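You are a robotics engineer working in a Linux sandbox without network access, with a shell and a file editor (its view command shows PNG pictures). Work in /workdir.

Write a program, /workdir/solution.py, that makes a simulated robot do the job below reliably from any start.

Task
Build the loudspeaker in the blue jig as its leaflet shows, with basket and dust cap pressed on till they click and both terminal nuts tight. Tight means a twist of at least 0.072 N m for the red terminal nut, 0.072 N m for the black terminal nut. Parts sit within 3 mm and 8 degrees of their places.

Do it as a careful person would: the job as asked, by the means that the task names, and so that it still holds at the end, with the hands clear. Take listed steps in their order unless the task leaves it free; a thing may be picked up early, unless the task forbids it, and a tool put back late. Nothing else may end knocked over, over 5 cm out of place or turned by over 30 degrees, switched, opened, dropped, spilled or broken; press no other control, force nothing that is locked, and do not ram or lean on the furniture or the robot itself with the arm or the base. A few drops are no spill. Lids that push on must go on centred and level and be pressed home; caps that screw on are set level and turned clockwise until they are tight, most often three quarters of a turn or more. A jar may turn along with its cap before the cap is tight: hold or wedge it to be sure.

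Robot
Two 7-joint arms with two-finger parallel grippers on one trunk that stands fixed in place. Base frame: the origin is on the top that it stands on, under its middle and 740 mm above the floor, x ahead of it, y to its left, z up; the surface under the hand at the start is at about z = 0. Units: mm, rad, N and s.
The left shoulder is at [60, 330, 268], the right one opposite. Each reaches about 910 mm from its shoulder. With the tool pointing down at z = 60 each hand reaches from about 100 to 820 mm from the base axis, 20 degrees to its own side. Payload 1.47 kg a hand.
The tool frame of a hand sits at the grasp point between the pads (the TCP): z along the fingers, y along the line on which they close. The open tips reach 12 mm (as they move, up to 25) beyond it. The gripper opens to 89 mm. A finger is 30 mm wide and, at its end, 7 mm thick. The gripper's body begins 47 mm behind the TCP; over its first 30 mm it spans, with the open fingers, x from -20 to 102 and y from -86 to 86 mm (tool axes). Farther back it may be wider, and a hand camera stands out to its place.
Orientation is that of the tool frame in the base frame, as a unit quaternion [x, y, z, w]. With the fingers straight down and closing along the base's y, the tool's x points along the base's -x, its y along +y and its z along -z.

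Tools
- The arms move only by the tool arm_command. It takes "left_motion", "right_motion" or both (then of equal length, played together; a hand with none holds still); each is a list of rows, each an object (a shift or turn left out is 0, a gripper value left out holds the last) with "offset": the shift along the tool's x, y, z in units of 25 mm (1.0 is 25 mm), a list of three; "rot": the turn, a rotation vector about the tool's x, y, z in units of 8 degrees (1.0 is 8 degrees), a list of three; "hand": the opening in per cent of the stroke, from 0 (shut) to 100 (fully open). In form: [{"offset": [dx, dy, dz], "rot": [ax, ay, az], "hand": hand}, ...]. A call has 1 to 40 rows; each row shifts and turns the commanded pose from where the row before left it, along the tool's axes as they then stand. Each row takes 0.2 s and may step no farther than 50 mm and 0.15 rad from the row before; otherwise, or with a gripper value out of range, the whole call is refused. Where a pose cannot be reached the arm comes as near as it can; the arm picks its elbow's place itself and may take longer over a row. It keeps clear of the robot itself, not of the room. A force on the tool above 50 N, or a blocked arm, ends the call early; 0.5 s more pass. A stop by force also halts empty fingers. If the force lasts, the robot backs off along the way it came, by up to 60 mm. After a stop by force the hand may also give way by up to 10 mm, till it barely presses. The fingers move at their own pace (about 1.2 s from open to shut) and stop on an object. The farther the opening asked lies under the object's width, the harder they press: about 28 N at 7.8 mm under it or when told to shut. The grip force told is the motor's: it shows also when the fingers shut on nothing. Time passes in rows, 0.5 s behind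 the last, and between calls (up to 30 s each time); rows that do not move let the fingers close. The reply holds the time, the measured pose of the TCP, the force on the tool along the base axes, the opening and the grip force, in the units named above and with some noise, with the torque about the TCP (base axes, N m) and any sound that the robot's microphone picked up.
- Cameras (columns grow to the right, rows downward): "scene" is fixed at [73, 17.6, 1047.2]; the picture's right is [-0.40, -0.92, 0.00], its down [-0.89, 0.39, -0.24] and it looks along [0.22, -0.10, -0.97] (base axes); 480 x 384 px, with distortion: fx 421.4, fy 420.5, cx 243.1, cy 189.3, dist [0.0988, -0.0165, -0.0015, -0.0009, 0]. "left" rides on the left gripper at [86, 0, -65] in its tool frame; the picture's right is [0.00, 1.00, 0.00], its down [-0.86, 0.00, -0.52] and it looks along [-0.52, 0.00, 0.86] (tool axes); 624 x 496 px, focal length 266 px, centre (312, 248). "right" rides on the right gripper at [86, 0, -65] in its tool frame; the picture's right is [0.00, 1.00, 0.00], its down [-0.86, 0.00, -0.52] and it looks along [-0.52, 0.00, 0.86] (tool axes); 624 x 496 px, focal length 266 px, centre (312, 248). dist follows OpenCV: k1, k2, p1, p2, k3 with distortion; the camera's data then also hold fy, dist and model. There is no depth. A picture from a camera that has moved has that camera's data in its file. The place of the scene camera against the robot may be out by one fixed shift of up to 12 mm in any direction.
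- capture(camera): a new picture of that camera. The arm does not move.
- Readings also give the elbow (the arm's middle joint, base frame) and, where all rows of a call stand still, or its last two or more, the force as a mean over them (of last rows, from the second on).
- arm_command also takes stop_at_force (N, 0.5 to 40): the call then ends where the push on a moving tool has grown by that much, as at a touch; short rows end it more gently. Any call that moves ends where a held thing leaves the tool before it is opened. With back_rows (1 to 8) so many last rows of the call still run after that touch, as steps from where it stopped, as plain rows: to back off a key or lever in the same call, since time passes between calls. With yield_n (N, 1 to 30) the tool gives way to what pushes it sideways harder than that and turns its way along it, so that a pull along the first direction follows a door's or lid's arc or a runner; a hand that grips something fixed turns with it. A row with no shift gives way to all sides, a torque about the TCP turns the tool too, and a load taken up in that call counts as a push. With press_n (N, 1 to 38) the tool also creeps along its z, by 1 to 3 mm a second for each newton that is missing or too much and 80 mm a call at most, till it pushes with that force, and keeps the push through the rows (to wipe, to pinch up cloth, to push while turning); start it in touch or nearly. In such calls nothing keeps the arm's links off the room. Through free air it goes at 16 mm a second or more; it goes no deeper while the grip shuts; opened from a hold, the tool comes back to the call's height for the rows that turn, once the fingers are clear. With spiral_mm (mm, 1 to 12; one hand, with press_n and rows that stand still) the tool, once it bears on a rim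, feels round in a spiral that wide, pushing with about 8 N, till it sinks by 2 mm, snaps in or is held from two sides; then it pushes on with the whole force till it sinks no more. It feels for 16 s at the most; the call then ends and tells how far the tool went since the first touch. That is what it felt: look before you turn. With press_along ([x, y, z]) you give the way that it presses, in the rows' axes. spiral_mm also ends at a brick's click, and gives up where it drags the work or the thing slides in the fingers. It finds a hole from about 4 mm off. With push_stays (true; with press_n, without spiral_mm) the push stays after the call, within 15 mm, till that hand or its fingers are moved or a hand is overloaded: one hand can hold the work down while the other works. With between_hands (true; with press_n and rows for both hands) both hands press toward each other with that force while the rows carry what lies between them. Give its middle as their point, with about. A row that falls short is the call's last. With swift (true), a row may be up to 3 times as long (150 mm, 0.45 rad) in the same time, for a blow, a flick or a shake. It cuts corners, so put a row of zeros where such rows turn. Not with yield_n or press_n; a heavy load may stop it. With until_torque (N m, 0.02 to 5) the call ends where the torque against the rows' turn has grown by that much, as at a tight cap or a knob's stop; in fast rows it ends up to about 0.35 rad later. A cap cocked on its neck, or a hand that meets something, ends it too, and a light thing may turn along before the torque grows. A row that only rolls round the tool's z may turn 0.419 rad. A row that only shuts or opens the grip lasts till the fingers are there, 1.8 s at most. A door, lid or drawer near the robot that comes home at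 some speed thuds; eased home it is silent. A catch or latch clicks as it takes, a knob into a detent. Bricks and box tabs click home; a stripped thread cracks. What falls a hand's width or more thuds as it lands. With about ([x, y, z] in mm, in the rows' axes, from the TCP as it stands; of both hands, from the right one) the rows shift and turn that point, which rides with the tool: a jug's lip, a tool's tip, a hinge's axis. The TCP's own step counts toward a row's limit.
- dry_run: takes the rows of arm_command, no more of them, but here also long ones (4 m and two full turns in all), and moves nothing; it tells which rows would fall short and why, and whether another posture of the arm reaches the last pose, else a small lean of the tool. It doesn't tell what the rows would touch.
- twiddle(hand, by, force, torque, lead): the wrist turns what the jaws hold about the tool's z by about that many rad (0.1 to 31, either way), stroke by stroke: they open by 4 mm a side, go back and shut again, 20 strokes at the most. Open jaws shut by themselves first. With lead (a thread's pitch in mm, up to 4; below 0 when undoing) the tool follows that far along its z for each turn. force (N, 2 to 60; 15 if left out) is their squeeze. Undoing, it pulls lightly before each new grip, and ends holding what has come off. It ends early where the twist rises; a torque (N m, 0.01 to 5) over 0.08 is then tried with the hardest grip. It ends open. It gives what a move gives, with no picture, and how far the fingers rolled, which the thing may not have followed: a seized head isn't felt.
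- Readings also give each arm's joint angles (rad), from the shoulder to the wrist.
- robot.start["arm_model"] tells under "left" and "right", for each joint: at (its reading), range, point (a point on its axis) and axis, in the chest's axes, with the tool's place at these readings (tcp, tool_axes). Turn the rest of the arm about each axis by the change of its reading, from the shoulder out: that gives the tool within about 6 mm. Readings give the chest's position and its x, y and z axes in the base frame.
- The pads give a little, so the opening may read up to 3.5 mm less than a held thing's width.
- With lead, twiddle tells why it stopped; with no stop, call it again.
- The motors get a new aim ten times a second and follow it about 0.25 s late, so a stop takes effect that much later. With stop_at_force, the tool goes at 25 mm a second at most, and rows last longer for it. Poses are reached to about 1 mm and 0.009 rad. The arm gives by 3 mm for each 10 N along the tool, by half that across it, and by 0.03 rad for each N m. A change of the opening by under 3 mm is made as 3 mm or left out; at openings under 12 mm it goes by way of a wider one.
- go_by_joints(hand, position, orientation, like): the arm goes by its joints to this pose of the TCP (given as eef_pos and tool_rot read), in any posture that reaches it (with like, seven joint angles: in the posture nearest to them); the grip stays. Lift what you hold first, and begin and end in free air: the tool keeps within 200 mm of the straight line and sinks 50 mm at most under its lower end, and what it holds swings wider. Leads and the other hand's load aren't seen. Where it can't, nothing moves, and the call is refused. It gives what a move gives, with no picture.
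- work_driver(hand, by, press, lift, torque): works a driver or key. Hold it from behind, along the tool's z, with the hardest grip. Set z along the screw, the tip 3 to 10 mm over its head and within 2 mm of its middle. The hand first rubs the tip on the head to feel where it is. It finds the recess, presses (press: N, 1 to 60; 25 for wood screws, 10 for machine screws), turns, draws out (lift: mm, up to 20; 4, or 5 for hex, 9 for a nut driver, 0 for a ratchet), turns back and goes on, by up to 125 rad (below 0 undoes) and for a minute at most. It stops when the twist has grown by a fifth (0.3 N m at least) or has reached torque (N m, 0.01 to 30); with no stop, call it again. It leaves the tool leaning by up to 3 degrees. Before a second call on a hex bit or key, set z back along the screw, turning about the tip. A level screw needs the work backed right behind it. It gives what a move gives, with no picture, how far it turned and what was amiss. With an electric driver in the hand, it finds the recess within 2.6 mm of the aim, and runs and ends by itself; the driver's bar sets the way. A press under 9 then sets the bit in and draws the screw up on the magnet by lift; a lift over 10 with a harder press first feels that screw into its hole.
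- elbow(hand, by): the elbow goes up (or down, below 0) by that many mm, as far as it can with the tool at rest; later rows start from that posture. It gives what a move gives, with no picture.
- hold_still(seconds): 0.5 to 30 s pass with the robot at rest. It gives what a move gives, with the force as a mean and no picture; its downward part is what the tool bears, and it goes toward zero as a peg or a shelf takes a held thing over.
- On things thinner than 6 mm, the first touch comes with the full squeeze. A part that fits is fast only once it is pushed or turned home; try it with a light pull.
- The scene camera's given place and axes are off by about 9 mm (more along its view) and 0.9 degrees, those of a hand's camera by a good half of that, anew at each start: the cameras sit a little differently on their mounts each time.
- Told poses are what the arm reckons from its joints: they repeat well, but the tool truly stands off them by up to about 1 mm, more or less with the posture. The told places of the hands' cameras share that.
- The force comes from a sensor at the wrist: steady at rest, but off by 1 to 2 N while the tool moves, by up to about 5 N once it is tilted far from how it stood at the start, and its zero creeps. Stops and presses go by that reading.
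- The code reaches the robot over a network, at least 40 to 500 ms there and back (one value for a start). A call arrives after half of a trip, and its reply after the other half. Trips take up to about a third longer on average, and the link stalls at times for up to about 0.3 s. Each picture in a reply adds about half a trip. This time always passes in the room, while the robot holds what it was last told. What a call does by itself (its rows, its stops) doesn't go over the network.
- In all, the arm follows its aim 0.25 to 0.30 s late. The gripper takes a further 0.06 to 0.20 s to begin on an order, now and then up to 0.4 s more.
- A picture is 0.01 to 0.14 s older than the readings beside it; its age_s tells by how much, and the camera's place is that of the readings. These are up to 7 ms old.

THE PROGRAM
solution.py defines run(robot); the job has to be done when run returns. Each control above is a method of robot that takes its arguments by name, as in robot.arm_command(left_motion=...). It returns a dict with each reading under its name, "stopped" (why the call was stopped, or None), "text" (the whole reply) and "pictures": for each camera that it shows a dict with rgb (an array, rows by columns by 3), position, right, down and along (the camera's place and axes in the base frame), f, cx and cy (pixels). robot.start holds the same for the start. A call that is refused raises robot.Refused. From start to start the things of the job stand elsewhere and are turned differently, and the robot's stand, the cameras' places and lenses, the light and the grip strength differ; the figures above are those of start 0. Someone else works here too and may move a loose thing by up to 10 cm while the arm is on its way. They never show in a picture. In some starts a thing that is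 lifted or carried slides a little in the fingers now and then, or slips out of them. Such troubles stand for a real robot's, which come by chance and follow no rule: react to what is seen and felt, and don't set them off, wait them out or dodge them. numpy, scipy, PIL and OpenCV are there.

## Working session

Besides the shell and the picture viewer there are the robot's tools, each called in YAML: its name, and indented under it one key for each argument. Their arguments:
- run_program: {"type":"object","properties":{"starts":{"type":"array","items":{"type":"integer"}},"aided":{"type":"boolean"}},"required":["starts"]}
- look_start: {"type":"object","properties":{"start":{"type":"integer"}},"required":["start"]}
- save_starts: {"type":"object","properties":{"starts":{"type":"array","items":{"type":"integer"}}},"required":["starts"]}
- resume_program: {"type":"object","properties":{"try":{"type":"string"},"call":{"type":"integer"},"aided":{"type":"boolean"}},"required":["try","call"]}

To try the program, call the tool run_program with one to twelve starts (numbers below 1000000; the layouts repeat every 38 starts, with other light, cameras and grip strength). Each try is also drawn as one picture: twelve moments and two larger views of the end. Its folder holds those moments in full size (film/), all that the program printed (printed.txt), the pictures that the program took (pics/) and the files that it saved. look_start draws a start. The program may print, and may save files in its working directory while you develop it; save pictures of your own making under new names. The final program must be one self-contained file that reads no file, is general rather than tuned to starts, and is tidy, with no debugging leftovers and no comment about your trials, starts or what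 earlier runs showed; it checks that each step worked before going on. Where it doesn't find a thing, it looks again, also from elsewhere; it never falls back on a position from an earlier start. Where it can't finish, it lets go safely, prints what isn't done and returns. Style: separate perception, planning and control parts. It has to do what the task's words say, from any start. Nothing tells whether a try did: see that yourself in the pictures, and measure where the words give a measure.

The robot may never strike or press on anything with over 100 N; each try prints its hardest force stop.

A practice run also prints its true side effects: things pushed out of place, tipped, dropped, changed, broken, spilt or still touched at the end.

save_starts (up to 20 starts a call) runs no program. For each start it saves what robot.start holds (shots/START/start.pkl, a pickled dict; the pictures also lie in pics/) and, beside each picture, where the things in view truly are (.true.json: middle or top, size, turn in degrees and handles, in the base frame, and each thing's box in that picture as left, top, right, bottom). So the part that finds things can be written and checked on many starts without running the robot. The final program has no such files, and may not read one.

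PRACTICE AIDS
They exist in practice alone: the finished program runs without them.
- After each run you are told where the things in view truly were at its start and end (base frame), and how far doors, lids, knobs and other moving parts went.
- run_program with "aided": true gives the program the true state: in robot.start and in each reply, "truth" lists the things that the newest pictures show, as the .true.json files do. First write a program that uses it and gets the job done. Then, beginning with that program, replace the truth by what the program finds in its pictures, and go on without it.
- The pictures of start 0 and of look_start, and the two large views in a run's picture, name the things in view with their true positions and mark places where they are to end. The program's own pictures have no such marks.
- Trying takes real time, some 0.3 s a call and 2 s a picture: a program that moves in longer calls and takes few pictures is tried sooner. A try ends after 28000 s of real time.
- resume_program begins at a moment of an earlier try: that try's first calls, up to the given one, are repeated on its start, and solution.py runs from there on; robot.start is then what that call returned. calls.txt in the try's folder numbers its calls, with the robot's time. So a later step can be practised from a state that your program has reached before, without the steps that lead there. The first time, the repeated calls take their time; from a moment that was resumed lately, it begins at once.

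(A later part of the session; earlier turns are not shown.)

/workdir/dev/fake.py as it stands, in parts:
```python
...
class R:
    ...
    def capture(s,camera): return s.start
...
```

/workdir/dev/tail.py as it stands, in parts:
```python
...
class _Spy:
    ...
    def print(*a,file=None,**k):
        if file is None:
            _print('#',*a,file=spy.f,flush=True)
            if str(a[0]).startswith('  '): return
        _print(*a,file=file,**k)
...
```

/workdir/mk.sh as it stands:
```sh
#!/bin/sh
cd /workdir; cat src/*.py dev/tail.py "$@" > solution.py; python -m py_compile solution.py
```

run_program:
  starts: [39,42,51,77,78,79,80,81]

```text
start 39: the program ran to its end; ended at 3708 s after 2145 calls; force stops 0; side effects: none; picture: runs/028_start39/film.png
truly, at the start (base frame, mm): pole plate middle [215.0, 104.0, 11.0], turned -177.0 degrees; copper ring middle [332.0, 225.0, 3.0], turned 61.0 degrees; ring magnet middle [405.0, 224.0, 6.0], turned -64.0 degrees; top plate middle [210.0, 223.0, 6.0], turned -156.0 degrees; red terminal collar middle [284.0, -221.0, 4.0], turned -158.0 degrees; black terminal collar middle [457.0, -88.0, 4.0], turned 125.0 degrees; yellow spider middle [220.0, -15.0, 4.0], turned -95.0 degrees; speaker cone middle [341.0, -330.0, 24.0], turned -141.0 degrees; gasket segment middle [211.0, -306.0, 5.0], turned -83.0 degrees; gasket segment middle [318.0, -422.0, 5.0], turned -93.0 degrees; gasket segment middle [263.0, -295.0, 5.0], turned 86.0 degrees; gasket segment middle [393.0, -281.0, 5.0], turned 22.0 degrees; speaker basket middle [393.0, 40.0, 29.0], turned -65.0 degrees; red terminal nut middle [118.0, -158.0, 6.0], turned -35.0 degrees; black terminal nut middle [268.0, -462.0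, 6.0], turned 167.0 degrees; dust cap middle [384.0, -215.0, 7.0], turned -46.0 degrees
truly, at the end (base frame, mm): pole plate middle [385.0, -136.0, 17.0], turned 123.0 degrees; copper ring middle [385.0, -135.0, 17.0], turned -59.0 degrees; ring magnet middle [385.0, -136.0, 17.0], turned -95.0 degrees; top plate middle [385.0, -136.0, 26.0], turned -142.0 degrees; red terminal collar middle [307.0, -117.0, 71.0], turned -23.0 degrees; black terminal collar middle [307.0, -153.0, 71.0], turned 27.0 degrees; yellow spider middle [385.0, -137.0, 44.0], turned -110.0 degrees; speaker cone middle [385.0, -136.0, 47.0], turned -110.0 degrees; gasket segment middle [385.0, -87.0, 73.0], turned 0.0 degrees; gasket segment middle [434.0, -137.0, 73.0], turned -91.0 degrees; gasket segment middle [335.0, -136.0, 73.0], turned 90.0 degrees; gasket segment middle [386.0, -285.0, 5.0], turned -59.0 degrees; speaker basket middle [372.0, -136.0, 57.0], turned -91.0 degrees; red terminal nut middle [307.0, -117.0, 81.0], turned -39.0 degrees; black terminal nut middle [306.0, -153.0, 81.0], turned 132.0 degrees; dust cap middle [385.0, -136.0, 66.0], turned -2.0 degrees
The gasket segment has slid in the fingers.
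Trouble: no grip suits the gasket segment.
Trouble: no grip suits the gasket segment.
Trouble: no grip suits the gasket segment.
Trouble: no grip suits the gasket segment.
Trouble: no grip suits the gasket segment.
Trouble: no grip suits the gasket segment.
Trouble: no grip suits the gasket segment.
Trouble: no grip suits the gasket segment.
Trouble: no grip suits the gasket segment.
Trouble: no grip suits the gasket segment.
Trouble: no grip suits the gasket segment.
Trouble: no grip suits the gasket segment.
Giving up: too many tries failed.
Not done: gasket segment
cpu 250

start 42: the program ran to its end; ended at 643 s after 298 calls; force stops 0; side effects: none; picture: runs/028_start42/film.png
truly, at the start (base frame, mm): pole plate middle [280.0, -32.0, 11.0], turned -25.0 degrees; copper ring middle [221.0, -234.0, 3.0], turned 6.0 degrees; ring magnet middle [259.0, 203.0, 6.0], turned -178.0 degrees; top plate middle [476.0, -256.0, 6.0], turned 64.0 degrees; red terminal collar middle [378.0, 15.0, 4.0], turned -69.0 degrees; black terminal collar middle [544.0, -452.0, 4.0], turned -9.0 degrees; yellow spider middle [391.0, -246.0, 4.0], turned -92.0 degrees; speaker cone middle [282.0, -406.0, 24.0], turned 176.0 degrees; gasket segment middle [114.0, -223.0, 5.0], turned 118.0 degrees; gasket segment middle [302.0, -279.0, 5.0], turned 44.0 degrees; gasket segment middle [221.0, -146.0, 5.0], turned 53.0 degrees; speaker basket middle [417.0, 195.0, 29.0], turned 80.0 degrees; red terminal nut middle [560.0, -404.0, 6.0], turned -132.0 degrees; black terminal nut middle [453.0, -74.0, 6.0], turned 28.0 degrees; dust cap middle [490.0, -145.0, 7.0], turned 10.0 degrees; cone stand middle [490.0, -380.0, 12.0], turned -90.0 degrees
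truly, at the end (base frame, mm): pole plate middle [386.0, -135.0, 17.0], turned -70.0 degrees; copper ring middle [386.0, -135.0, 17.0], turned 126.0 degrees; ring magnet middle [386.0, -134.0, 17.0], turned 77.0 degrees; top plate middle [386.0, -134.0, 26.0], turned 64.0 degrees; red terminal collar middle [378.0, 15.0, 4.0], turned -69.0 degrees; black terminal collar middle [543.0, -327.0, 8.0], turned -78.0 degrees; yellow spider middle [391.0, -246.0, 4.0], turned -92.0 degrees; speaker cone middle [282.0, -406.0, 24.0], turned 176.0 degrees; gasket segment middle [114.0, -223.0, 5.0], turned 118.0 degrees; gasket segment middle [302.0, -279.0, 5.0], turned 44.0 degrees; gasket segment middle [147.0, -396.0, 5.0], turned -75.0 degrees; gasket segment middle [221.0, -146.0, 5.0], turned 53.0 degrees; speaker basket middle [373.0, -135.0, 57.0], turned -89.0 degrees; red terminal nut middle [560.0, -404.0, 6.0], turned -132.0 degrees; black terminal nut middle [453.0, -74.0, 6.0], turned 28.0 degrees; dust cap middle [490.0, -145.0, 7.0], turned 10.0 degrees
Trouble: stopped (right hand): the held thing left the tool.
Trouble: there is no way to take the black collar.
Trouble: there is no way to take the black collar.
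Trouble: there is no way to take the black collar.
Trouble: there is no way to take the black collar.
Trouble: there is no way to take the black collar.
Trouble: there is no way to take the black collar.
Trouble: stopped in row 2 (right hand): the arm was blocked (forearm on something outside).
Trouble: stopped in row 2 (right hand): the arm was blocked (forearm on something outside).
Trouble: stopped in row 2 (right hand): the arm was blocked (forearm on something outside).
Trouble: stopped in row 2 (right hand): the arm was blocked (forearm on something outside).
Trouble: stopped in row 2 (right hand): the arm was blocked (forearm on something outside).
Giving up: too many tries failed.
Trouble: stopped in row 2 (right hand): the arm was blocked (forearm on something outside).
Trouble: stopped in row 2 (right hand): the arm was blocked (forearm on something outside).
Trouble: stopped in row 2 (right hand): the arm was blocked (forearm on something outside).
Trouble: stopped in row 2 (right hand): the arm was blocked (forearm on something outside).
Not done: black collar, red collar, red nut, black nut, spider, cone, dust cap, gasket segment, gasket segment, gasket segment, gasket segment
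cpu 130

start 51: the program ran to its end; ended at 3957 s after 2131 calls; force stops 0; side effects: none; picture: runs/028_start51/film.png
truly, at the start (base frame, mm): pole plate middle [135.0, -163.0, 11.0], turned 159.0 degrees; copper ring middle [512.0, -13.0, 3.0], turned 87.0 degrees; ring magnet middle [339.0, 206.0, 6.0], turned -79.0 degrees; top plate middle [201.0, 145.0, 6.0], turned -164.0 degrees; red terminal collar middle [315.0, -30.0, 4.0], turned 23.0 degrees; black terminal collar middle [243.0, -81.0, 4.0], turned -92.0 degrees; yellow spider middle [452.0, -36.0, 4.0], turned -87.0 degrees; speaker cone middle [230.0, -378.0, 24.0], turned 85.0 degrees; gasket segment middle [492.0, -245.0, 5.0], turned 106.0 degrees; gasket segment middle [208.0, -277.0, 5.0], turned -33.0 degrees; gasket segment middle [375.0, -361.0, 5.0], turned -77.0 degrees; gasket segment middle [493.0, -151.0, 5.0], turned 39.0 degrees; speaker basket middle [434.0, 87.0, 29.0], turned -85.0 degrees; red terminal nut middle [269.0, 75.0, 6.0], turned 61.0 degrees; black terminal nut middle [283.0, -232.0, 6.0], turned 38.0 degrees; dust cap middle [435.0, -277.0, 7.0], turned -23.0 degrees
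truly, at the end (base frame, mm): copper ring middle [385.0, -135.0, 17.0], turned -1.0 degrees; ring magnet middle [385.0, -136.0, 17.0], turned -105.0 degrees; red terminal collar middle [308.0, -117.0, 71.0], turned -11.0 degrees; yellow spider middle [386.0, -136.0, 44.0], turned -116.0 degrees; speaker cone middle [385.0, -136.0, 47.0], turned 39.0 degrees; gasket segment middle [336.0, -136.0, 73.0], turned 90.0 degrees; gasket segment middle [435.0, -136.0, 73.0], turned -90.0 degrees; gasket segment middle [386.0, -186.0, 73.0], turned -180.0 degrees; gasket segment middle [386.0, -85.0, 73.0], turned -1.0 degrees; speaker basket middle [372.0, -136.0, 57.0], turned -90.0 degrees; red terminal nut middle [308.0, -117.0, 81.0], turned -49.0 degrees; black terminal nut middle [307.0, -153.0, 81.0], turned -102.0 degrees; dust cap middle [385.0, -136.0, 66.0], turned 67.0 degrees; loudspeaker leaflet middle [639.0, -135.0, 133.0], turned -90.0 degrees; two-way speaker leaflet middle [638.0, 590.0, 133.0], turned -90.0 degrees; cone stand middle [490.0, -380.0, 12.0], turned -90.0 degrees
Trouble: stopped in row 7 (right hand): the held thing left the tool.
Trouble: stopped in row 4 (right hand): the held thing left the tool.
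Trouble: stopped (right hand): the held thing left the tool.
Trouble: stopped (right hand): the held thing left the tool.
Trouble: stopped (right hand): the held thing left the tool.
The gasket segment has slid in the fingers.
Trouble: no grip suits the gasket segment.
Trouble: no grip suits the gasket segment.
Trouble: no grip suits the gasket segment.
Trouble: the fingers do not hold the gasket segment.
Trouble: no grip suits the gasket segment.
Trouble: no grip suits the gasket segment.
Trouble: no grip suits the gasket segment.
Trouble: no grip suits the gasket segment.
Trouble: no grip suits the gasket segment.
Trouble: no grip suits the gasket segment.
The loudspeaker is built.
cpu 284

start 77: the program ran to its end; ended at 1544 s after 916 calls; force stops 0; side effects: none; picture: runs/028_start77/film.png
truly, at the start (base frame, mm): pole plate middle [215.0, 104.0, 11.0], turned -177.0 degrees; copper ring middle [332.0, 225.0, 3.0], turned 61.0 degrees; ring magnet middle [405.0, 224.0, 6.0], turned -64.0 degrees; top plate middle [210.0, 223.0, 6.0], turned -156.0 degrees; red terminal collar middle [284.0, -221.0, 4.0], turned -158.0 degrees; black terminal collar middle [457.0, -88.0, 4.0], turned 125.0 degrees; yellow spider middle [220.0, -15.0, 4.0], turned -95.0 degrees; speaker cone middle [341.0, -330.0, 24.0], turned -141.0 degrees; gasket segment middle [211.0, -306.0, 5.0], turned -83.0 degrees; gasket segment middle [318.0, -422.0, 5.0], turned -93.0 degrees; gasket segment middle [263.0, -295.0, 5.0], turned 86.0 degrees; gasket segment middle [393.0, -281.0, 5.0], turned 22.0 degrees; speaker basket middle [393.0, 40.0, 29.0], turned -65.0 degrees; red terminal nut middle [118.0, -158.0, 6.0], turned -35.0 degrees; black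 terminal nut middle [268.0, -462.0, 6.0], turned 167.0 degrees; dust cap middle [384.0, -215.0, 7.0], turned -46.0 degrees
truly, at the end (base frame, mm): pole plate middle [385.0, -136.0, 17.0], turned 76.0 degrees; copper ring middle [386.0, -135.0, 17.0], turned 105.0 degrees; ring magnet middle [385.0, -136.0, 17.0], turned -85.0 degrees; top plate middle [385.0, -135.0, 26.0], turned 69.0 degrees; red terminal collar middle [307.0, -117.0, 71.0], turned -156.0 degrees; black terminal collar middle [308.0, -154.0, 71.0], turned 31.0 degrees; yellow spider middle [386.0, -136.0, 44.0], turned -139.0 degrees; speaker cone middle [385.0, -136.0, 47.0], turned -105.0 degrees; gasket segment middle [164.0, -117.0, 5.0], turned 134.0 degrees; gasket segment middle [318.0, -422.0, 5.0], turned -93.0 degrees; gasket segment middle [372.0, -367.0, 5.0], turned -56.0 degrees; gasket segment middle [393.0, -281.0, 5.0], turned 22.0 degrees; speaker basket middle [372.0, -135.0, 57.0], turned -90.0 degrees; red terminal nut middle [307.0, -118.0, 81.0], turned -55.0 degrees; black terminal nut middle [308.0, -154.0, 81.0], turned -49.0 degrees; dust cap middle [385.0, -136.0, 68.0], turned -2.0 degrees
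Trouble: there is no way to fit the gasket segment.
Trouble: there is no way to fit the gasket segment.
Trouble: there is no way to fit the gasket segment.
Trouble: there is no way to fit the gasket segment.
Trouble: there is no way to fit the gasket segment.
Trouble: there is no way to fit the gasket segment.
Trouble: there is no way to fit the gasket segment.
Trouble: there is no way to fit the gasket segment.
Trouble: there is no way to fit the gasket segment.
Trouble: there is no way to fit the gasket segment.
Trouble: there is no way to fit the gasket segment.
Trouble: there is no way to fit the gasket segment.
Giving up: too many tries failed.
Not done: gasket segment, gasket segment, gasket segment, gasket segment
cpu 110

start 78: the program ran to its end; ended at 3294 s after 1700 calls; force stops 0; side effects: none; picture: runs/028_start78/film.png
truly, at the start (base frame, mm): pole plate middle [156.0, -130.0, 11.0], turned 93.0 degrees; copper ring middle [471.0, -254.0, 3.0], turned 30.0 degrees; ring magnet middle [127.0, -21.0, 6.0], turned -160.0 degrees; top plate middle [459.0, -385.0, 6.0], turned 89.0 degrees; red terminal collar middle [386.0, -428.0, 4.0], turned -14.0 degrees; black terminal collar middle [496.0, -295.0, 4.0], turned -169.0 degrees; yellow spider middle [274.0, -399.0, 4.0], turned -90.0 degrees; speaker cone middle [439.0, -534.0, 24.0], turned 0.0 degrees; gasket segment middle [284.0, -493.0, 5.0], turned -179.0 degrees; gasket segment middle [198.0, -276.0, 5.0], turned 144.0 degrees; gasket segment middle [310.0, -548.0, 5.0], turned -9.0 degrees; speaker basket middle [448.0, 29.0, 29.0], turned 170.0 degrees; red terminal nut middle [239.0, -147.0, 6.0], turned 157.0 degrees; black terminal nut middle [510.0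, -203.0, 6.0], turned -145.0 degrees; dust cap middle [347.0, -358.0, 7.0], turned -137.0 degrees; cone stand middle [490.0, -480.0, 12.0], turned -90.0 degrees
truly, at the end (base frame, mm): copper ring middle [385.0, -235.0, 17.0], turned 31.0 degrees; top plate middle [384.0, -236.0, 26.0], turned 134.0 degrees; black terminal collar middle [307.0, -253.0, 71.0], turned 157.0 degrees; speaker cone middle [385.0, -236.0, 47.0], turned 0.0 degrees; gasket segment middle [383.0, -185.0, 73.0], turned 1.0 degrees; gasket segment middle [334.0, -235.0, 73.0], turned 90.0 degrees; gasket segment middle [434.0, -235.0, 73.0], turned -90.0 degrees; gasket segment middle [323.0, -508.0, 5.0], turned 11.0 degrees; speaker basket middle [371.0, -236.0, 57.0], turned -90.0 degrees; red terminal nut middle [306.0, -218.0, 81.0], turned 131.0 degrees; black terminal nut middle [306.0, -254.0, 81.0], turned 114.0 degrees; dust cap middle [384.0, -236.0, 68.0], turned -92.0 degrees; loudspeaker leaflet middle [639.0, -235.0, 133.0], turned -90.0 degrees; two-way speaker leaflet middle [639.0, 490.0, 133.0], turned -90.0 degrees; cone stand middle [490.0, -480.0, 12.0], turned -90.0 degrees; damping block middle [490.0, 370.0, 15.0], turned -90.0 degrees
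Trouble: there is no way to fit the cone.
Trouble: the dust cap does not sit right.
Trouble: the dust cap is not where it was.
Trouble: no grip suits the gasket segment.
Trouble: stopped in row 6 (right hand): the held thing left the tool.
Trouble: stopped in row 6 (right hand): the held thing left the tool.
Trouble: no grip suits the gasket segment.
Trouble: the gasket segment is not where it was.
Trouble: the gasket segment is not where it was.
Trouble: the gasket segment is not where it was.
Trouble: it is not clear how the gasket segment lies.
Trouble: it is not clear how the gasket segment lies.
Trouble: the fingers do not hold the gasket segment.
Trouble: it is not clear how the gasket segment lies.
Trouble: it is not clear how the gasket segment lies.
Giving up: too many tries failed.
Not done: dust cap, gasket segment
cpu 227

start 79: the program ran to its end; ended at 2020 s after 874 calls; force stops 0; side effects: none; picture: runs/028_start79/film.png
truly, at the start (base frame, mm): pole plate middle [262.0, -225.0, 11.0], turned -46.0 degrees; copper ring middle [120.0, -214.0, 3.0], turned 158.0 degrees; ring magnet middle [402.0, -173.0, 6.0], turned -122.0 degrees; top plate middle [198.0, -317.0, 6.0], turned -75.0 degrees; red terminal collar middle [402.0, -577.0, 4.0], turned 74.0 degrees; black terminal collar middle [514.0, -458.0, 4.0], turned 92.0 degrees; yellow spider middle [435.0, -475.0, 4.0], turned -117.0 degrees; speaker cone middle [166.0, -551.0, 24.0], turned -38.0 degrees; gasket segment middle [425.0, -670.0, 5.0], turned 157.0 degrees; gasket segment middle [217.0, -609.0, 5.0], turned 117.0 degrees; gasket segment middle [458.0, -409.0, 5.0], turned -178.0 degrees; gasket segment middle [320.0, -560.0, 5.0], turned -69.0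 degrees; speaker basket middle [341.0, -4.0, 29.0], turned -100.0 degrees; red terminal nut middle [172.0, -423.0, 6.0], turned 150.0 degrees; black terminal nut middle [332.0, -417.0, 6.0], turned 169.0 degrees; dust cap middle [500.0, -272.0, 7.0], turned -30.0 degrees
truly, at the end (base frame, mm): pole plate middle [385.0, -336.0, 17.0], turned -110.0 degrees; ring magnet middle [385.0, -336.0, 17.0], turned 168.0 degrees; top plate middle [385.0, -336.0, 26.0], turned 0.0 degrees; red terminal collar middle [308.0, -317.0, 71.0], turned 14.0 degrees; black terminal collar middle [307.0, -354.0, 71.0], turned 155.0 degrees; yellow spider middle [385.0, -336.0, 44.0], turned -161.0 degrees; speaker cone middle [385.0, -336.0, 47.0], turned -131.0 degrees; gasket segment middle [425.0, -670.0, 5.0], turned 157.0 degrees; gasket segment middle [217.0, -609.0, 5.0], turned 117.0 degrees; gasket segment middle [336.0, -336.0, 73.0], turned 89.0 degrees; gasket segment middle [385.0, -287.0, 73.0], turned 0.0 degrees; speaker basket middle [372.0, -336.0, 57.0], turned -90.0 degrees; red terminal nut middle [307.0, -317.0, 81.0], turned -131.0 degrees; black terminal nut middle [307.0, -353.0, 81.0], turned 176.0 degrees; dust cap middle [385.0, -336.0, 66.0], turned -31.0 degrees; loudspeaker leaflet middle [644.0, -356.0, 133.0], turned -90.0 degrees
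Trouble: stopped in row 4 (right hand): the force on the tool changed by as much as was asked.
Trouble: stopped in row 4 (right hand): the force on the tool changed by as much as was asked.
Trouble: stopped in row 4 (right hand): the force on the tool changed by as much as was asked.
Trouble: stopped in row 3 (right hand): the force on the tool changed by as much as was asked.
Trouble: there is no way to take the gasket segment.
Trouble: there is no way to take the gasket segment.
Trouble: there is no way to take the gasket segment.
Trouble: there is no way to take the gasket segment.
Trouble: there is no way to take the gasket segment.
Trouble: there is no way to take the gasket segment.
Trouble: there is no way to take the gasket segment.
Trouble: there is no way to take the gasket segment.
Trouble: there is no way to take the gasket segment.
Trouble: there is no way to take the gasket segment.
Trouble: there is no way to take the gasket segment.
Trouble: there is no way to take the gasket segment.
Giving up: too many tries failed.
Not done: gasket segment, gasket segment
cpu 912

start 80: the program ran to its end; ended at 1723 s after 857 calls; force stops 0; side effects: none; picture: runs/028_start80/film.png
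truly, at the start (base frame, mm): pole plate middle [280.0, -32.0, 11.0], turned -25.0 degrees; copper ring middle [220.0, -234.0, 3.0], turned 6.0 degrees; ring magnet middle [259.0, 203.0, 6.0], turned -178.0 degrees; top plate middle [476.0, -256.0, 6.0], turned 64.0 degrees; red terminal collar middle [378.0, 15.0, 4.0], turned -69.0 degrees; black terminal collar middle [544.0, -452.0, 4.0], turned -9.0 degrees; yellow spider middle [391.0, -246.0, 4.0], turned -92.0 degrees; speaker cone middle [282.0, -406.0, 24.0], turned 176.0 degrees; gasket segment middle [302.0, -279.0, 5.0], turned 44.0 degrees; gasket segment middle [221.0, -146.0, 5.0], turned 53.0 degrees; speaker basket middle [417.0, 195.0, 29.0], turned 80.0 degrees; red terminal nut middle [559.0, -404.0, 6.0], turned -132.0 degrees; black terminal nut middle [453.0, -74.0, 6.0], turned 28.0 degrees; dust cap middle [490.0, -145.0, 7.0], turned 9.0 degrees; cone stand middle [490.0, -380.0, 12.0], turned -90.0 degrees; loudspeaker leaflet middle [648.0, -133.0, 133.0], turned -90.0 degrees
truly, at the end (base frame, mm): pole plate middle [385.0, -136.0, 17.0], turned -85.0 degrees; ring magnet middle [385.0, -136.0, 17.0], turned 151.0 degrees; top plate middle [385.0, -136.0, 26.0], turned 78.0 degrees; red terminal collar middle [308.0, -117.0, 71.0], turned -59.0 degrees; black terminal collar middle [307.0, -153.0, 71.0], turned 144.0 degrees; yellow spider middle [385.0, -136.0, 44.0], turned -63.0 degrees; speaker cone middle [385.0, -136.0, 47.0], turned 142.0 degrees; gasket segment middle [436.0, -137.0, 73.0], turned -91.0 degrees; gasket segment middle [386.0, -86.0, 73.0], turned -1.0 degrees; gasket segment middle [385.0, -186.0, 73.0], turned 179.0 degrees; gasket segment middle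 [335.0, -135.0, 73.0], turned 89.0 degrees; speaker basket middle [372.0, -136.0, 57.0], turned -91.0 degrees; red terminal nut middle [308.0, -116.0, 81.0], turned -52.0 degrees; black terminal nut middle [307.0, -152.0, 81.0], turned 64.0 degrees; dust cap middle [385.0, -136.0, 68.0], turned 54.0 degrees; loudspeaker leaflet middle [648.0, -133.0, 133.0], turned -90.0 degrees
The gasket segment has slid in the fingers.
Trouble: the hand fell short.
Trouble: the hand fell short.
Drawing the gasket segment into the open.
Trouble: the hand fell short.
Drawing the gasket segment into the open.
The loudspeaker is built.
cpu 118

start 81: the program ran to its end; ended at 3232 s after 2029 calls; force stops 0; side effects: none; picture: runs/028_start81/film.png
truly, at the start (base frame, mm): pole plate middle [159.0, -268.0, 11.0], turned 96.0 degrees; copper ring middle [214.0, 58.0, 3.0], turned -111.0 degrees; ring magnet middle [222.0, 133.0, 6.0], turned -25.0 degrees; top plate middle [187.0, -20.0, 6.0], turned -166.0 degrees; red terminal collar middle [362.0, -348.0, 4.0], turned 131.0 degrees; black terminal collar middle [255.0, -119.0, 4.0], turned 124.0 degrees; yellow spider middle [413.0, -260.0, 4.0], turned -91.0 degrees; speaker cone middle [391.0, -227.0, 25.0], turned -67.0 degrees; gasket segment middle [167.0, -161.0, 5.0], turned 162.0 degrees; gasket segment middle [467.0, -42.0, 5.0], turned 122.0 degrees; gasket segment middle [213.0, -428.0, 5.0], turned 119.0 degrees; gasket segment middle [280.0, -292.0, 5.0], turned -96.0 degrees; speaker basket middle [355.0, 145.0, 29.0], turned -169.0 degrees; red terminal nut middle [334.0, -395.0, 6.0], turned 1.0 degrees; black terminal nut middle [343.0, -42.0, 6.0], turned 162.0 degrees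; dust cap middle [255.0, -63.0, 7.0], turned 173.0 degrees
truly, at the end (base frame, mm): yellow spider middle [385.0, -136.0, 44.0], turned -48.0 degrees; speaker cone middle [385.0, -136.0, 47.0], turned -71.0 degrees; gasket segment middle [434.0, -137.0, 73.0], turned -91.0 degrees; gasket segment middle [335.0, -135.0, 73.0], turned 90.0 degrees; gasket segment middle [323.0, -393.0, 5.0], turned 75.0 degrees; gasket segment middle [386.0, -87.0, 73.0], turned -1.0 degrees; speaker basket middle [372.0, -136.0, 57.0], turned -91.0 degrees; red terminal nut middle [307.0, -116.0, 81.0], turned 78.0 degrees; black terminal nut middle [306.0, -152.0, 81.0], turned 136.0 degrees; dust cap middle [385.0, -136.0, 66.0], turned 113.0 degrees; loudspeaker leaflet middle [641.0, -74.0, 133.0], turned -89.0 degrees; two-way speaker leaflet middle [639.0, 590.0, 133.0], turned -90.0 degrees; cone stand middle [490.0, -380.0, 12.0], turned -90.0 degrees; damping block middle [490.0, 470.0, 15.0], turned -90.0 degrees; square woofer middle [375.0, 440.0, 28.0], turned -90.0 degrees; damping block middle [490.0, 400.0, 15.0], turned -90.0 degrees
Trouble: the gasket segment is not where it was.
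Moving the cone out of the way.
Trouble: the hand fell short.
Trouble: stopped in row 4 (right hand): the arm was blocked (forearm on something outside).
Trouble: stopped in row 2 (right hand): the arm was blocked (forearm on something outside).
Trouble: stopped in row 2 (right hand): the arm was blocked (forearm on something outside).
Trouble: stopped in row 2 (right hand): the arm was blocked (forearm on something outside).
The gasket segment has slid in the fingers.
Trouble: no grip suits the gasket segment.
Trouble: stopped in row 6 (right hand): the held thing left the tool.
Trouble: no grip suits the gasket segment.
Trouble: no grip suits the gasket segment.
Trouble: no grip suits the gasket segment.
Trouble: no grip suits the gasket segment.
Trouble: no grip suits the gasket segment.
Trouble: the fingers do not hold the gasket segment.
Trouble: no grip suits the gasket segment.
Trouble: no grip suits the gasket segment.
Trouble: no grip suits the gasket segment.
Trouble: no grip suits the gasket segment.
Giving up: too many tries failed.
Not done: gasket segment
cpu 185
```

```bash
cd /workdir; ./pr 028_start39 130 | awk '/--- dust/{f=1} f' | head -90
```

```text
--- dust cap 1080.0 569
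locate dust cap [0 -0.2 0.1] [383 -215.2 0.5] 1.0
down dust cap lean 0 30 29.3 True [-0.1 0 0.7 -0.1 -0.1 -0.2]
grip [0 0 0] 0.0
load 29.3 [1.1 -0.1 -1.2 -0.5 -0.9 0] 0.2
seat [0 0 -0.9 0.2 0.3 -0.2] [0.6 0.2 0.1] False
basket [-0.1 -1.5 28.3 0 -0.2 -1.1] 0.83
built dust cap [0.3 0.1 -0.3 -1.5 -0.8 0] 0.79 True
press [0 0.4 -4.5] [-0.2 -0.1 0] 0.0 
press [-0.1 0.2 -5] [0.7 0.8 2.4] 0.0 
press [0.8 0.2 -4.9] [-1 -0.5 7] 0.0 
press [0.8 -0.1 -5] [-0.3 0.6 8.3] 0.0 
press [0.5 0.4 -6.1] [-0.6 0.7 9.9] 0.0 snap
basket [-0.3 -1.3 28.2 0.3 -0.2 -1.2] 0.86
built dust cap [-0.3 0.2 -0.3 -0.8 1.4 0] 0.73 True
--- gasket segment 1141.2 610
locate gasket segment [-1.2 -0.8 -0.6] [256.3 -295 -0.6] 0.87
down gasket segment lean 8 10.5 10.7 False [-0.4 -0.1 0.5]
grip [1 -2.2 0.1 0.5 0 -3.5] 0.88
load 10.7 [-0.3 0 0 0 0 -0.3] 0.2
aside [353 -343 28.] 0 [0.1 0.1 -0.6 0 0 -0.1]
locate gasket segment [0 0.5 -0.4 0 0 0.5] [378 -365.5 -0.4] 0.85
down gasket segment lean 0 10.5 9.6 True [-0.3 0.2 0.7 0 0 -0.1]
grip [-4.7 -2.2 0 0 0 -4] 0.86
load 9.6 [4.5 2.5 -0.5 -0.5 -0.1 4.9] 4.6
The gasket segment has slid in the fingers.
load 9.6 [0 0 0 0 0 0.1] 0.0
aside [218 -75 29.] 0 [-0.1 0 0.1 0 0 0.1]
locate gasket segment [-0.2 -0.3 -0.5 0 0 0.2] [221.8 -114.3 -0.5] 0.89
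down gasket segment lean 0 10.5 9.6 True [-0.4 0.5 0.1 -0.2 0 -0.2]
grip [-0.3 0.4 0 0 0 1.4] 0.9
load 9.6 [0.1 0 0] 0.1
seat [0.1 -0.1 0.2 -0.1 0 0.2] [0.9 -0.2 0.6] False
basket [-0.2 -1.5 28.3 0.1 -0.2 -1.2] 0.92
built gasket segment [0.1 -0.1 0.1 0.1 -1.2 0.5] 0.84 True
--- gasket segment 1262.6 678
locate gasket segment [-0.6 -0.4 0 0 0 0.3] [216.4 -305.7 0] 0.89
down gasket segment lean 16 77.8 78.3 False [0.4 0.2 -0.1 0 0.1 0]
grip [0.5 0.3 -0.1 0.2 0 0.7] 0.9
load 78.3 [-0.2 0.1 0.1] 0.1
aside [372 -371 20.] 0 [0.4 -1.4 5.8 -0.6 -0.4 0.2]
locate gasket segment [-4.2 -5 -0.4 0 0 2.1] [373.8 -371 -0.4] 0.87
down gasket segment lean 0 10.5 11.9 True [0.4 -0.5 -0.8 0.2 0.2 -0.1]
grip [0.8 -0.1 0 0 0 0.7] 0.86
load 11.9 [0.1 0 0 0 0 0.1] 0.0
seat [0 0.3 0.1 0.2 -0.1 0] [0.8 0.4 1.2] False
basket [-0.3 -1.4 28 0 -0.1 -1] 0.91
built gasket segment [-0.1 -0.2 0.6 0.9 -0.8 1.3] 0.88 True
--- gasket segment 1335.5 723
locate gasket segment [-0.8 0 -0.4 0 0 0.4] [323.4 -422.8 -0.4] 0.9
down gasket segment lean 0 10.5 11.9 True [-0.2 0 -0.4 -0.3 0 0.2]
grip [0.1 0.2 0 0 0 -0.6] 0.86
load 11.9 [0 -0.2 0 0 0 0.2] 0.2
seat [0.3 0 0.2 0.1 -0.1 -0.1] [0.6 -0.6 1.9] False
basket [-0.4 -1.4 27.4 0.3 -0.1 -1] 0.89
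built gasket segment [-0.2 -0.2 0.4 0.5 0 0] 0.84 True
--- gasket segment 1374.4 751
locate gasket segment [-0.6 -1 -0.3 0 0 0.8] [389.5 -275.6 -0.3] 0.9
down gasket segment lean 0 10.5 11.9 False [-0.3 -0.2 -0.1 0.2 0 -0.1]
grip [0.6 -0.1 0 0 0 1.3] 0.95
load 11.9 [0 0 0] 0.0
aside [389 -283 28.] 0 [-0.1 0.4 -0.3 0 0 0.2]
locate gasket segment [0 0.6 -0.1 0 0 0.1] [390 -281.4 -0.1] 0.86
down gasket segment lean 0 10.5 11.9 False [0.6 0 0 0.1 0.1 0.2]
grip [0.2 -0.1 0 0 0 -0.7] 0.95
load 11.9 [-0.1 0 0 0 0 -0.1] 0.1
aside [390 -283 28.] 0 [0.3 0 0.1 0.1 0 0.1]
locate gasket segment [-0.3 0.7 -0.2 0 0 0.3] [389.7 -281.3 -0.2] 0.81
down gasket segment lean 0 10.5 11.9 False [0.4 0.1 -0.5 0.1 0 0.1]
grip [0.2 -0.1 0 0 0 -0.4] 0.86
load 11.9 [-0.1 0 0 0 0 -0.1] 0.0
aside [390 -283 28.] 0 [0.5 -0.2 -0.1 0 0 0.2]
locate gasket segment [-0.5 0 -0.4 0 0 0.5] [389.5 -282 -0.4] 0.84
down gasket segment lean 0 10.5 11.9 False [0.2 0.6 -0.3 0 0 -0.1]
grip [0.6 -0.1 0 0 0 1.2] 0.82
load 11.9 [-0.1 0 0] 0.0
aside [389 -283 28.] 0 [0.7 0.3 -0.7 0 0 -0.2]
locate gasket segment [0 -0.2 -0.1 0 0 0.3] [390 -282.2 -0.1] 0.84
down gasket segment lean 0 10.5 11.9 False [0.5 0.1 -0.4 0 0 0.1]
grip [0.3 -0.1 0 0 0 -0.6] 0.9
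load 11.9 [0 0 0] 0.0
aside [390 -283 28.] 0 [0.7 -0.1 0.3 0 0 -0.2]
locate gasket segment [0.4 0.5 -0.5 0 0 -0.5] [390.4 -281.5 -0.5] 0.8
down gasket segment lean 0 10.5 11.9 False [-0.3 0.2 -0.5 0 0 -0.2]
grip [-0.7 -0.1 0 0 0 0.4] 0.82
load 11.9 [-0.1 0 0] 0.0
aside [390 -283 28.] 0 [0.5 0.1 -0.9 0 0 -0.2]
Trouble: no grip suits the gasket segment.
--- gasket segment 1567.0 866
locate gasket segment [-0.1 0.3 -0.1 0 0 0.6] [389.9 -281.7 -0.1] 0.78
```

```bash
cd /workdir; for s in 77 78 80; do echo == $s; ./pr 028_start$s 130 | awk '/--- cone/{f=1} /--- gasket/{n++} f&&n<2' | head -60; done
```

```text
== 77
--- cone 974.1 560
locate cone [-0.4 0 0.1 0 0.2 0] [340.2 -330.2 -0.5] 0.98
down cone lean 0 22 21.8 True [-0.4 0.2 -0.2 -0.1 -0.3 -0.1]
grip [0.1 0.2 0] 0.94
load 21.8 [0.1 0.2 0] 0.2
seat [0.2 0 22.5 -0.2 0.1 -0.1] [0.1 0.1 0.1] True
seat [0.3 0 22.5 -0.2 0.1 -0.1] [0.1 0.1 0.5] True
spiral [-0.5 -0.3 -1.7 0 0.3 -0.2] [-0.3 0.1 1]
basket [0.4 -0.9 28.6 0 0 -0.6] 0.89
built cone [-0.8 -0.5 -0.9 0 0.2 0] 0.99 True
--- dust cap 1016.7 588
locate dust cap [0 0.2 -0.1] [383.1 -215 0.3] 0.99
down dust cap lean 0 30 29.2 True [-0.1 -0.3 0.2 0.2 0 -0.1]
grip [-0.2 -0.1 0] 0.91
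load 29.2 [0.4 0 -0.9 -0.4 -3.3 0] 0.4
seat [-0.4 -0.1 -0.8 -0.3 -0.2 -0.3] [0.4 0.6 0.6] False
basket [0.7 -0.5 28.8 0.1 0.1 0.3] 0.81
built dust cap [-0.5 0.2 -0.6 1.4 1.4 0] 0.75 True
press [-0.3 0 -4.1] [-0.2 -0.7 2.8] 0.0 snap
basket [0.6 -0.3 28.5 0.2 0 0] 0.91
built dust cap [-0.4 0 0.1 0 -0.1 0] 0.75 True
--- gasket segment 1066.0 624
locate gasket segment [-0.8 -0.2 -0.7 0 0 0.1] [256.1 -295 -0.7] 0.93
down gasket segment lean 8 10.5 10.5 False [0 -0.2 0.1 0.1 -0.2 -0.2]
grip [1.3 -1.8 0.2 0.4 0 -2.6] 0.93
load 10.5 [-0.1 0.1 0 0 0 0.1] 0.1
aside [352 -344 26.] 0 [-0.1 0 -0.2 0.1 0.1 0]
locate gasket segment [-0.3 0.1 0] [377.7 -367.4 0] 0.89
down gasket segment lean 0 10.5 9.2 True [-0.2 0.2 0 0 0.1 0.2]
grip [-0.5 1 0 0 0 2] 0.98
Trouble: there is no way to fit the gasket segment.
load 9.2 [0 0 0 0 0 -0.1] 0.1
aside [348 -343 27.] 0 [0.1 -0.1 0 0 0 -0.3]
== 78
--- cone 1048.0 501
locate cone [-0.2 0.1 -0.7 0.8 0.3 0] [438.2 -532.6 -0.9] 0.94
down cone lean 0 22 22.1 True [-0.1 0.2 -0.3 -0.1 0.3 -0.1]
grip [0.9 0.2 0] 0.7
REFUSED go_by_joints it found no way there; nothing moved
REFUSED go_by_joints it found no way there; nothing moved
REFUSED go_by_joints it found no way there; nothing moved
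REFUSED go_by_joints it found no way there; nothing moved
REFUSED go_by_joints it found no way there; nothing moved
REFUSED go_by_joints it found no way there; nothing moved
REFUSED go_by_joints it found no way there; nothing moved
REFUSED go_by_joints it found no way there; nothing moved
REFUSED go_by_joints it found no way there; nothing moved
REFUSED go_by_joints it found no way there; nothing moved
REFUSED go_by_joints it found no way there; nothing moved
REFUSED go_by_joints it found no way there; nothing moved
REFUSED go_by_joints it found no way there; nothing moved
REFUSED go_by_joints it found no way there; nothing moved
REFUSED go_by_joints it found no way there; nothing moved
REFUSED go_by_joints it found no way there; nothing moved
REFUSED go_by_joints it found no way there; nothing moved
REFUSED go_by_joints it found no way there; nothing moved
Trouble: there is no way to fit the cone.
load 22.1 [-1.4 0.7 -0.3 -0.9 -2.5 0] 0.9
aside [280 -74 61.] 0 [0 0.3 -0.9 0 -0.1 -0.2]
--- cone 1119.2 525
locate cone [1 -0.3 -1 0.3 -0.3 0] [283 -82.8 -1] 0.98
down cone lean 0 22 22.1 True [0 0 0 0.2 0.2 0]
grip [-0.1 -0.1 0] 0.87
load 22.1 [0 -0.2 0] 0.2
seat [0.5 0.3 -0.1 0.2 0 0.1] [0 0 4.2] False
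basket [-0.6 -0.7 28.5 0.3 0.3 0] 0.84
built cone [0.1 0.7 1.5 0.2 -0.1 0] 0.99 True
--- dust cap 1164.9 550
locate dust cap [-0.1 0.2 0.1] [346.3 -357 0.5] 1.0
down dust cap lean 0 30 29.1 True [0.1 0 0 -0.1 0.1 -0.2]
grip [0.3 -0.1 0] 0.92
load 29.1 [-0.2 0 0] 0.1
seat [0.2 -0.4 -0.1 0 -0.1 -0.1] [0.5 0 0.9] True
basket [-0.4 -0.8 28.7 0.3 0.2 0] 0.8
built dust cap [0 0.1 -0.1 0.2 0.6 0] 0.54 True
basket [-0.4 -0.8 28.7 0.3 0.1 0.1] 0.81
built dust cap [-0.1 -0.1 0.1 -0.4 0.2 0] 0.53 True
basket [-0.4 -0.7 28.5 0.4 0.2 0.1] 0.84
built dust cap [0 -0.1 0.1 -1.2 -0.4 0] 0.48 True
Trouble: the dust cap does not sit right.
--- dust cap 1261.7 605
found dust cap [569 -264 65.] 64 0.62
either way [(70, np.float64(51.7), np.float64(0.42)), (115, np.float64(55.6), np.float64(0.38))]
locate dust cap [9 -3 6.2 74.2 -16.8 -158] [577.8 -267.2 71.6] 0.38
Trouble: the dust cap is not where it was.
found dust cap [384 -235 62.] 1 0.63
--- dust cap 1365.6 656
basket [-0.4 -0.8 28.5 0.2 0.2 0] 0.81
built dust cap [0 -0.1 0.1 0.5 1.2 0] 0.75 True
press [0.6 0.2 -5.1] [0.3 0 0.6] 0.0 snap
basket [-0.8 -0.7 28.5 0.4 0.3 0] 0.77
built dust cap [-0.8 0 -0.3 1.5 0.3 0] 0.46 True
basket [-0.6 -0.7 28.5 0.3 0.2 0.1] 0.79
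built dust cap [0.3 0.3 0.2 1.4 -0.4 0] 0.45 True
== 80
--- cone 1091.3 523
locate cone [0.3 -0.4 -0.7 -0.1 0.4 0] [281.6 -406.3 -0.4] 0.99
down cone lean 0 22 21.6 True [0.1 0 -0.2 0 0.2 0]
grip [-0.3 0.1 0] 0.93
load 21.6 [-0.1 0.1 0] 0.1
seat [0.3 0 0.1 0.2 -0.2 0.1] [-0.9 0.5 0.8] True
basket [0.2 -1.7 28.2 0 0.2 -1.9] 0.85
built cone [0.1 -0.4 0.7 -0.2 -0.1 0] 0.97 True
--- dust cap 1139.2 549
locate dust cap [0.2 -0.3 0.1] [489.8 -145.8 0.7] 1.0
down dust cap lean 0 30 28.8 True [0.4 -0.4 0.5 0 0.1 0.1]
grip [0.9 0 0] 0.93
load 28.8 [0.8 0 0] 0.5
seat [0.2 0.1 -0.7 -0.2 0 -0.1] [-0.4 0.6 1.5] False
basket [0.5 -1.7 28 0 -0.2 -2] 0.86
built dust cap [-0.2 -0.2 -0.5 -1.8 0.4 0] 0.82 True
press [0.2 0.3 -4.1] [-0.4 -0.2 2.1] 0.0 snap
basket [0.6 -1.7 28.1 0.2 -0.1 -2.1] 0.81
built dust cap [-0.2 -0.3 0.3 -1.5 1.1 0] 0.83 True
--- gasket segment 1205.8 586
locate gasket segment [-0.6 0.4 -0.4 0 0 -0.3] [215.2 -142.5 -0.4] 0.89
down gasket segment lean 0 10.5 10.8 True [0 0 0 -0.1 -0.1 -0.1]
grip [0 0 0 0 0 0.] 0.0
load 10.8 [-7.9 1.5 -0.7 2.4 0.1 -3.4] 5.4
The gasket segment has slid in the fingers.
load 10.8 [-1 -0.7 1 0 -0.2 1.2] 0.8
aside [262 2 27.] 0 [0.7 0.3 0.6 -0.2 0.2 -0.1]
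locate gasket segment [-7.1 2.3 -0.4 0 0 -8.1] [286.9 -17.2 -0.4] 0.92
locate gasket segment [-0.1 -0.1 0.2 0 0 -0.1] [286.8 -17.3 -0.2] 0.93
down gasket segment lean 0 10.5 9.7 True [-0.2 -0.5 -0.4 -0.2 0.2 0.2]
grip [0.1 -0.3 0 0 0 -1.4] 0.9
load 9.7 [0.1 0 0 0 0 0.1] 0.1
seat [-0.3 0.1 0.2 -0.1 0.2 0] [-0.6 0.9 0.8] False
basket [0.5 -1.3 28.2 0.5 -0.1 -1.8] 0.85
built gasket segment [-0.2 0.7 0.1 0.8 0.1 -0.9] 0.8 True
```

```bash
cd /workdir; ./lg 028_start77 598 622 200; grep -h "^# *press" runs/02[25]*/log.txt | grep " 0.0 " | grep snap | sed -E 's/ +/ /g'; grep -o "dust cap middle [^t]*" runs/02[258]*/*.txt | head; ls runs/028_start77
```

```text
#   grip [-0.2 -0.1 -0.  -0.   0.   0. ] 0.91
600 ac {(6,{[-0.001,0.0,-0.585],})} -> 1037.2 [384.1,-212.3,115.7] [0.4,-0.1,0.2] [0.02,0.05,0.01] 29.2 27.7 []
601 gj {'position': [385.88,-133.65,123.27],} -> 1039.7 [385.8,-133.6,123.2] [0.3,-0.1,0.3] [0.03,0.03,0.01] 29.2 28.3 []
#   load 29.2 [ 0.4  0.  -0.9 -0.4 -3.3 -0. ] 0.4
604 ac {(1,{[-0.01,0.077,0.945],}),'stop_at_force': 5.0} -> 1042.2 [384.2,-135.3,100.2] [0.4,0.5,0.8] [-0.06,0.05,0.01] 29.9 27.9 []
605 ac {(1,{[-0.0,0.0,-0.08],})} -> 1043.0 [384.1,-134.9,101.3] [0.4,0.3,0.7] [-0.03,0.05,0.01] 29.9 27.5 []
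606 ac {(10,{[0.0,-0.0,0.058],}),'stop_at_force': 5.0} -> 1045.6 [383.9,-134.9,87.8] [0.4,0.6,0.6] [-0.08,0.04,0.01] 29.9 28.1 []
#   seat [-0.4 -0.1 -0.8 -0.3 -0.2 -0.3] [0.4 0.6 0.6] False
607 ac {(1,{'hand': 41.62})} -> 1047.1 [384.0,-134.8,87.7] [0.6,0.5,0.3] [-0.07,0.07,0.02] 36.7 0.1 []
608 ac {(3,{[-0.001,0.0,-0.487],})} -> 1048.3 [384.1,-134.4,125.0] [0.3,0.3,0.0] [-0.04,0.03,0.01] 36.7 0.0 []
611 gj {'position': [383.0,-136.44,161.41],} -> 1052.3 [383.4,-136.4,161.1] [0.3,0.0,0.3] [0.01,0.04,0.0] 36.7 0.1 []
#   basket [ 0.7 -0.5 28.8  0.1  0.1  0.3] 0.81
#   built dust cap [-0.5  0.2 -0.6  1.4  1.4  0. ] 0.75 True
614 ac {(1,{'hand': 0.0})} -> 1054.9 [383.4,-136.4,161.0] [0.1,0.1,0.3] [-0.01,0.0,-0.01] 0.0 22.9 []
615 gj {'position': [383.79,-137.93,125.27],} -> 1056.1 [383.8,-137.9,124.8] [0.4,0.7,0.1] [-0.09,0.05,0.0] 0.0 22.3 []
616 ac {(1,{[0.0,-0.0,0.879],}),'stop_at_force': 5.0} -> 1057.6 [383.8,-137.8,103.4] [0.0,0.5,0.6] [-0.06,-0.03,0.01] 0.0 22.4 []
617 ac {(3,{[0.0,-0.0,0.067],})} -> 1058.8 [383.5,-137.9,99.2] [-0.2,-0.2,3.4] [-0.02,0.05,0.01] 0.0 23.1 ['heard: snap']
#   press [-0.3  0.  -4.1] [-0.2 -0.7  2.8] 0.0 snap
618 ac {(2,{[0.0,0.0,-0.1],})} -> 1059.8 [383.3,-138.0,103.4] [0.2,0.0,0.0] [0.01,0.02,0.02] 0.0 22.6 []
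619 ac {(3,{[0.0,0.0,-0.4],})} -> 1061.0 [383.4,-137.8,133.7] [0.6,0.6,-0.2] [-0.09,0.08,0.01] 0.0 22.7 []
622 gj {'position': [382.61,-136.02,161.14],} -> 1065.2 [382.4,-135.7,161.4] [0.6,0.4,0.4] [-0.04,0.08,0.01] 0.0 22.4 []
# press [ 0.5 0.1 -4.1 0. 0.3 0.2] [0.1 0.3 1.1] 0.0 snap
# press [ 0.5 0.4 -5.8] [-2.1 -0.6 9. ] 0.0 snap
# press [ 0.2 0.5 -5.3] [-3. -0.1 11.6] 0.0 snap
# press [ 0.3 0.1 -6.5] [-0.9 -1. 10.8] 0.0 snap
# press [ 0.2 0.7 -5.2] [ 0.2 -0.1 0.2] 0.0 snap
calls.txt
film
film.png
log.txt
pics
printed.txt
rec.pkl
solution.py
```

```bash
cd /workdir; cat dev/x1.py dev/x2.py; sed -n 612,620p runs/028_start77/calls.txt | cut -c1-150
```

```text
def resume(robot,run,n=None):
    b=Builder.__new__(Builder);R=_pk.load(open(f'/workdir/runs/{run}/rec.pkl','rb'))
    if 'right' not in robot.start.get('pictures',{}) or 'arm_model' not in robot.start:
        print('  start keys',list(robot.start));s0=_pk.load(open(f"/workdir/shots/{int(run.split('start')[1].split('_')[0])%38}/start.pkl",'rb'));robot.start={**s0,**robot.start,'pictures':{'right':R['shots'][0]}}
    b.__init__(robot);restore(b,R['states'][n or max(R['states'])]);b.arm.aim=b.arm.pose;return b
def experiment(robot):
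    b=resume(robot,'022_start3',227);b.arm.heard=''
    b.press_home(b.scene.built[-1]);b.inspect(STEPS[4],0)
    t=min(b.scene.loose,key=lambda t:length(t.place[:2]-(423,-676)))
    t=b.drag(t,next(drags(b.planner,t,b.arm.posture)))
    GRIPS[GASKET].pop(0);b.take(t);b.set_aside()
    t=[t for t in b.scene.loose if t.shape is COLLARS['black']][0]
    b.drag(t,next(drags(b.planner,t,b.arm.posture)))
    t=[t for t in b.scene.loose if t.shape is NUTS['red']][0]
    b.drag(t,next(drags(b.planner,t,b.arm.posture)))
612 1053.1 s arm_command
613 1053.1 s capture
614 1054.9 s arm_command
615 1056.1 s go_by_joints
616 1057.6 s arm_command
617 1058.8 s arm_command
618 1059.8 s arm_command
619 1061.0 s arm_command
620 1061.8 s arm_command
```

```bash
cd /workdir; cat > dev/x4.py <<'E'
def experiment(robot):
    def T(r): print([(t['name'],t['centre'],t.get('tilt'),t['foot_top_z']) for t in r.get('truth') or [] if t['name'] in('dust cap','speaker cone')])
    T(robot.capture(camera='right'))
    for i in range(40):
        r=robot.arm_command(right_motion=[{'offset':[0,0,.4/25]}])
        print(r['right_eef_pos'][2],r['right_contact_force'][2],r.get('heard',''),end=' | ')
        if r.get('heard'): T(robot.capture(camera='right'))
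        if r['right_contact_force'][2]>22: break
    T(robot.capture(camera='right'))
    robot.arm_command(right_motion=[{'offset':[0,0,-.3]}]*3)
    T(robot.capture(camera='right'))
E
./mk.sh dev/x4.py
```

```text
(no output)
```

resume_program:
  try: "028_start77"
  call: 617
  aided: true

```text
start 77: the program ran to its end; ended at 1079 s after 27 calls; force stops 0; side effects: none; picture: runs/029_start77/film.png
truly, at the start (base frame, mm): pole plate middle [215.0, 104.0, 11.0], turned -177.0 degrees; copper ring middle [332.0, 225.0, 3.0], turned 61.0 degrees; ring magnet middle [405.0, 224.0, 6.0], turned -64.0 degrees; top plate middle [210.0, 223.0, 6.0], turned -156.0 degrees; red terminal collar middle [284.0, -221.0, 4.0], turned -158.0 degrees; black terminal collar middle [457.0, -88.0, 4.0], turned 125.0 degrees; yellow spider middle [220.0, -15.0, 4.0], turned -95.0 degrees; speaker cone middle [341.0, -330.0, 24.0], turned -141.0 degrees; gasket segment middle [211.0, -306.0, 5.0], turned -83.0 degrees; gasket segment middle [318.0, -422.0, 5.0], turned -93.0 degrees; gasket segment middle [263.0, -295.0, 5.0], turned 86.0 degrees; gasket segment middle [393.0, -281.0, 5.0], turned 22.0 degrees; speaker basket middle [393.0, 40.0, 29.0], turned -65.0 degrees; red terminal nut middle [118.0, -158.0, 6.0], turned -35.0 degrees; black terminal nut middle [268.0, -462.0, 6.0], turned 167.0 degrees; dust cap middle [384.0, -215.0, 7.0], turned -46.0 degrees
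truly, at the end (base frame, mm): pole plate middle [386.0, -135.0, 17.0], turned 76.0 degrees; copper ring middle [386.0, -135.0, 17.0], turned 105.0 degrees; ring magnet middle [386.0, -135.0, 17.0], turned -85.0 degrees; top plate middle [386.0, -135.0, 26.0], turned 69.0 degrees; red terminal collar middle [308.0, -116.0, 71.0], turned -156.0 degrees; black terminal collar middle [309.0, -152.0, 71.0], turned 31.0 degrees; yellow spider middle [386.0, -135.0, 44.0], turned -139.0 degrees; speaker cone middle [386.0, -135.0, 47.0], turned -106.0 degrees; gasket segment middle [211.0, -306.0, 5.0], turned -83.0 degrees; gasket segment middle [318.0, -422.0, 5.0], turned -93.0 degrees; gasket segment middle [263.0, -295.0, 5.0], turned 86.0 degrees; gasket segment middle [393.0, -281.0, 5.0], turned 22.0 degrees; speaker basket middle [373.0, -135.0, 57.0], turned -90.0 degrees; red terminal nut middle [308.0, -117.0, 81.0], turned -55.0 degrees; black terminal nut middle [308.0, -153.0, 81.0], turned -49.0 degrees; dust cap middle [386.0, -136.0, 68.0], turned -2.0 degrees
[('speaker cone', [385.0, -136.0, 47.0], 0, [23.0, 71.0]), ('dust cap', [385.0, -136.0, 68.0], 0, [60.0, 75.0])]
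99.2 3.4  | 99.1 5.3  | 99.1 5.7  | 99.1 5.4  | 99.2 7.6  | 99.2 7.6  | 99.2 7.7  | 99.2 9.3  | 99.2 9.2  | 99.2 11.4  | 99.2 11.6  | 99.2 11.4  | 99.2 13.7  | 99.2 13.8  | 98.8 16.1  | 98.8 16.2  | 98.8 15.9  | 98.8 17.8  | 98.8 17.6  | 98.8 20.0  | 98.8 20.0  | 98.8 19.7  | 98.8 22.3  | [('speaker cone', [386.0, -135.0, 47.0], 0, [22.0, 71.0]), ('dust cap', [387.0, -135.0, 68.0], 0, [60.0, 75.0])]
[('speaker cone', [386.0, -135.0, 47.0], 0, [23.0, 71.0]), ('dust cap', [386.0, -136.0, 68.0], 0, [61.0, 75.0])]
cpu 1
```

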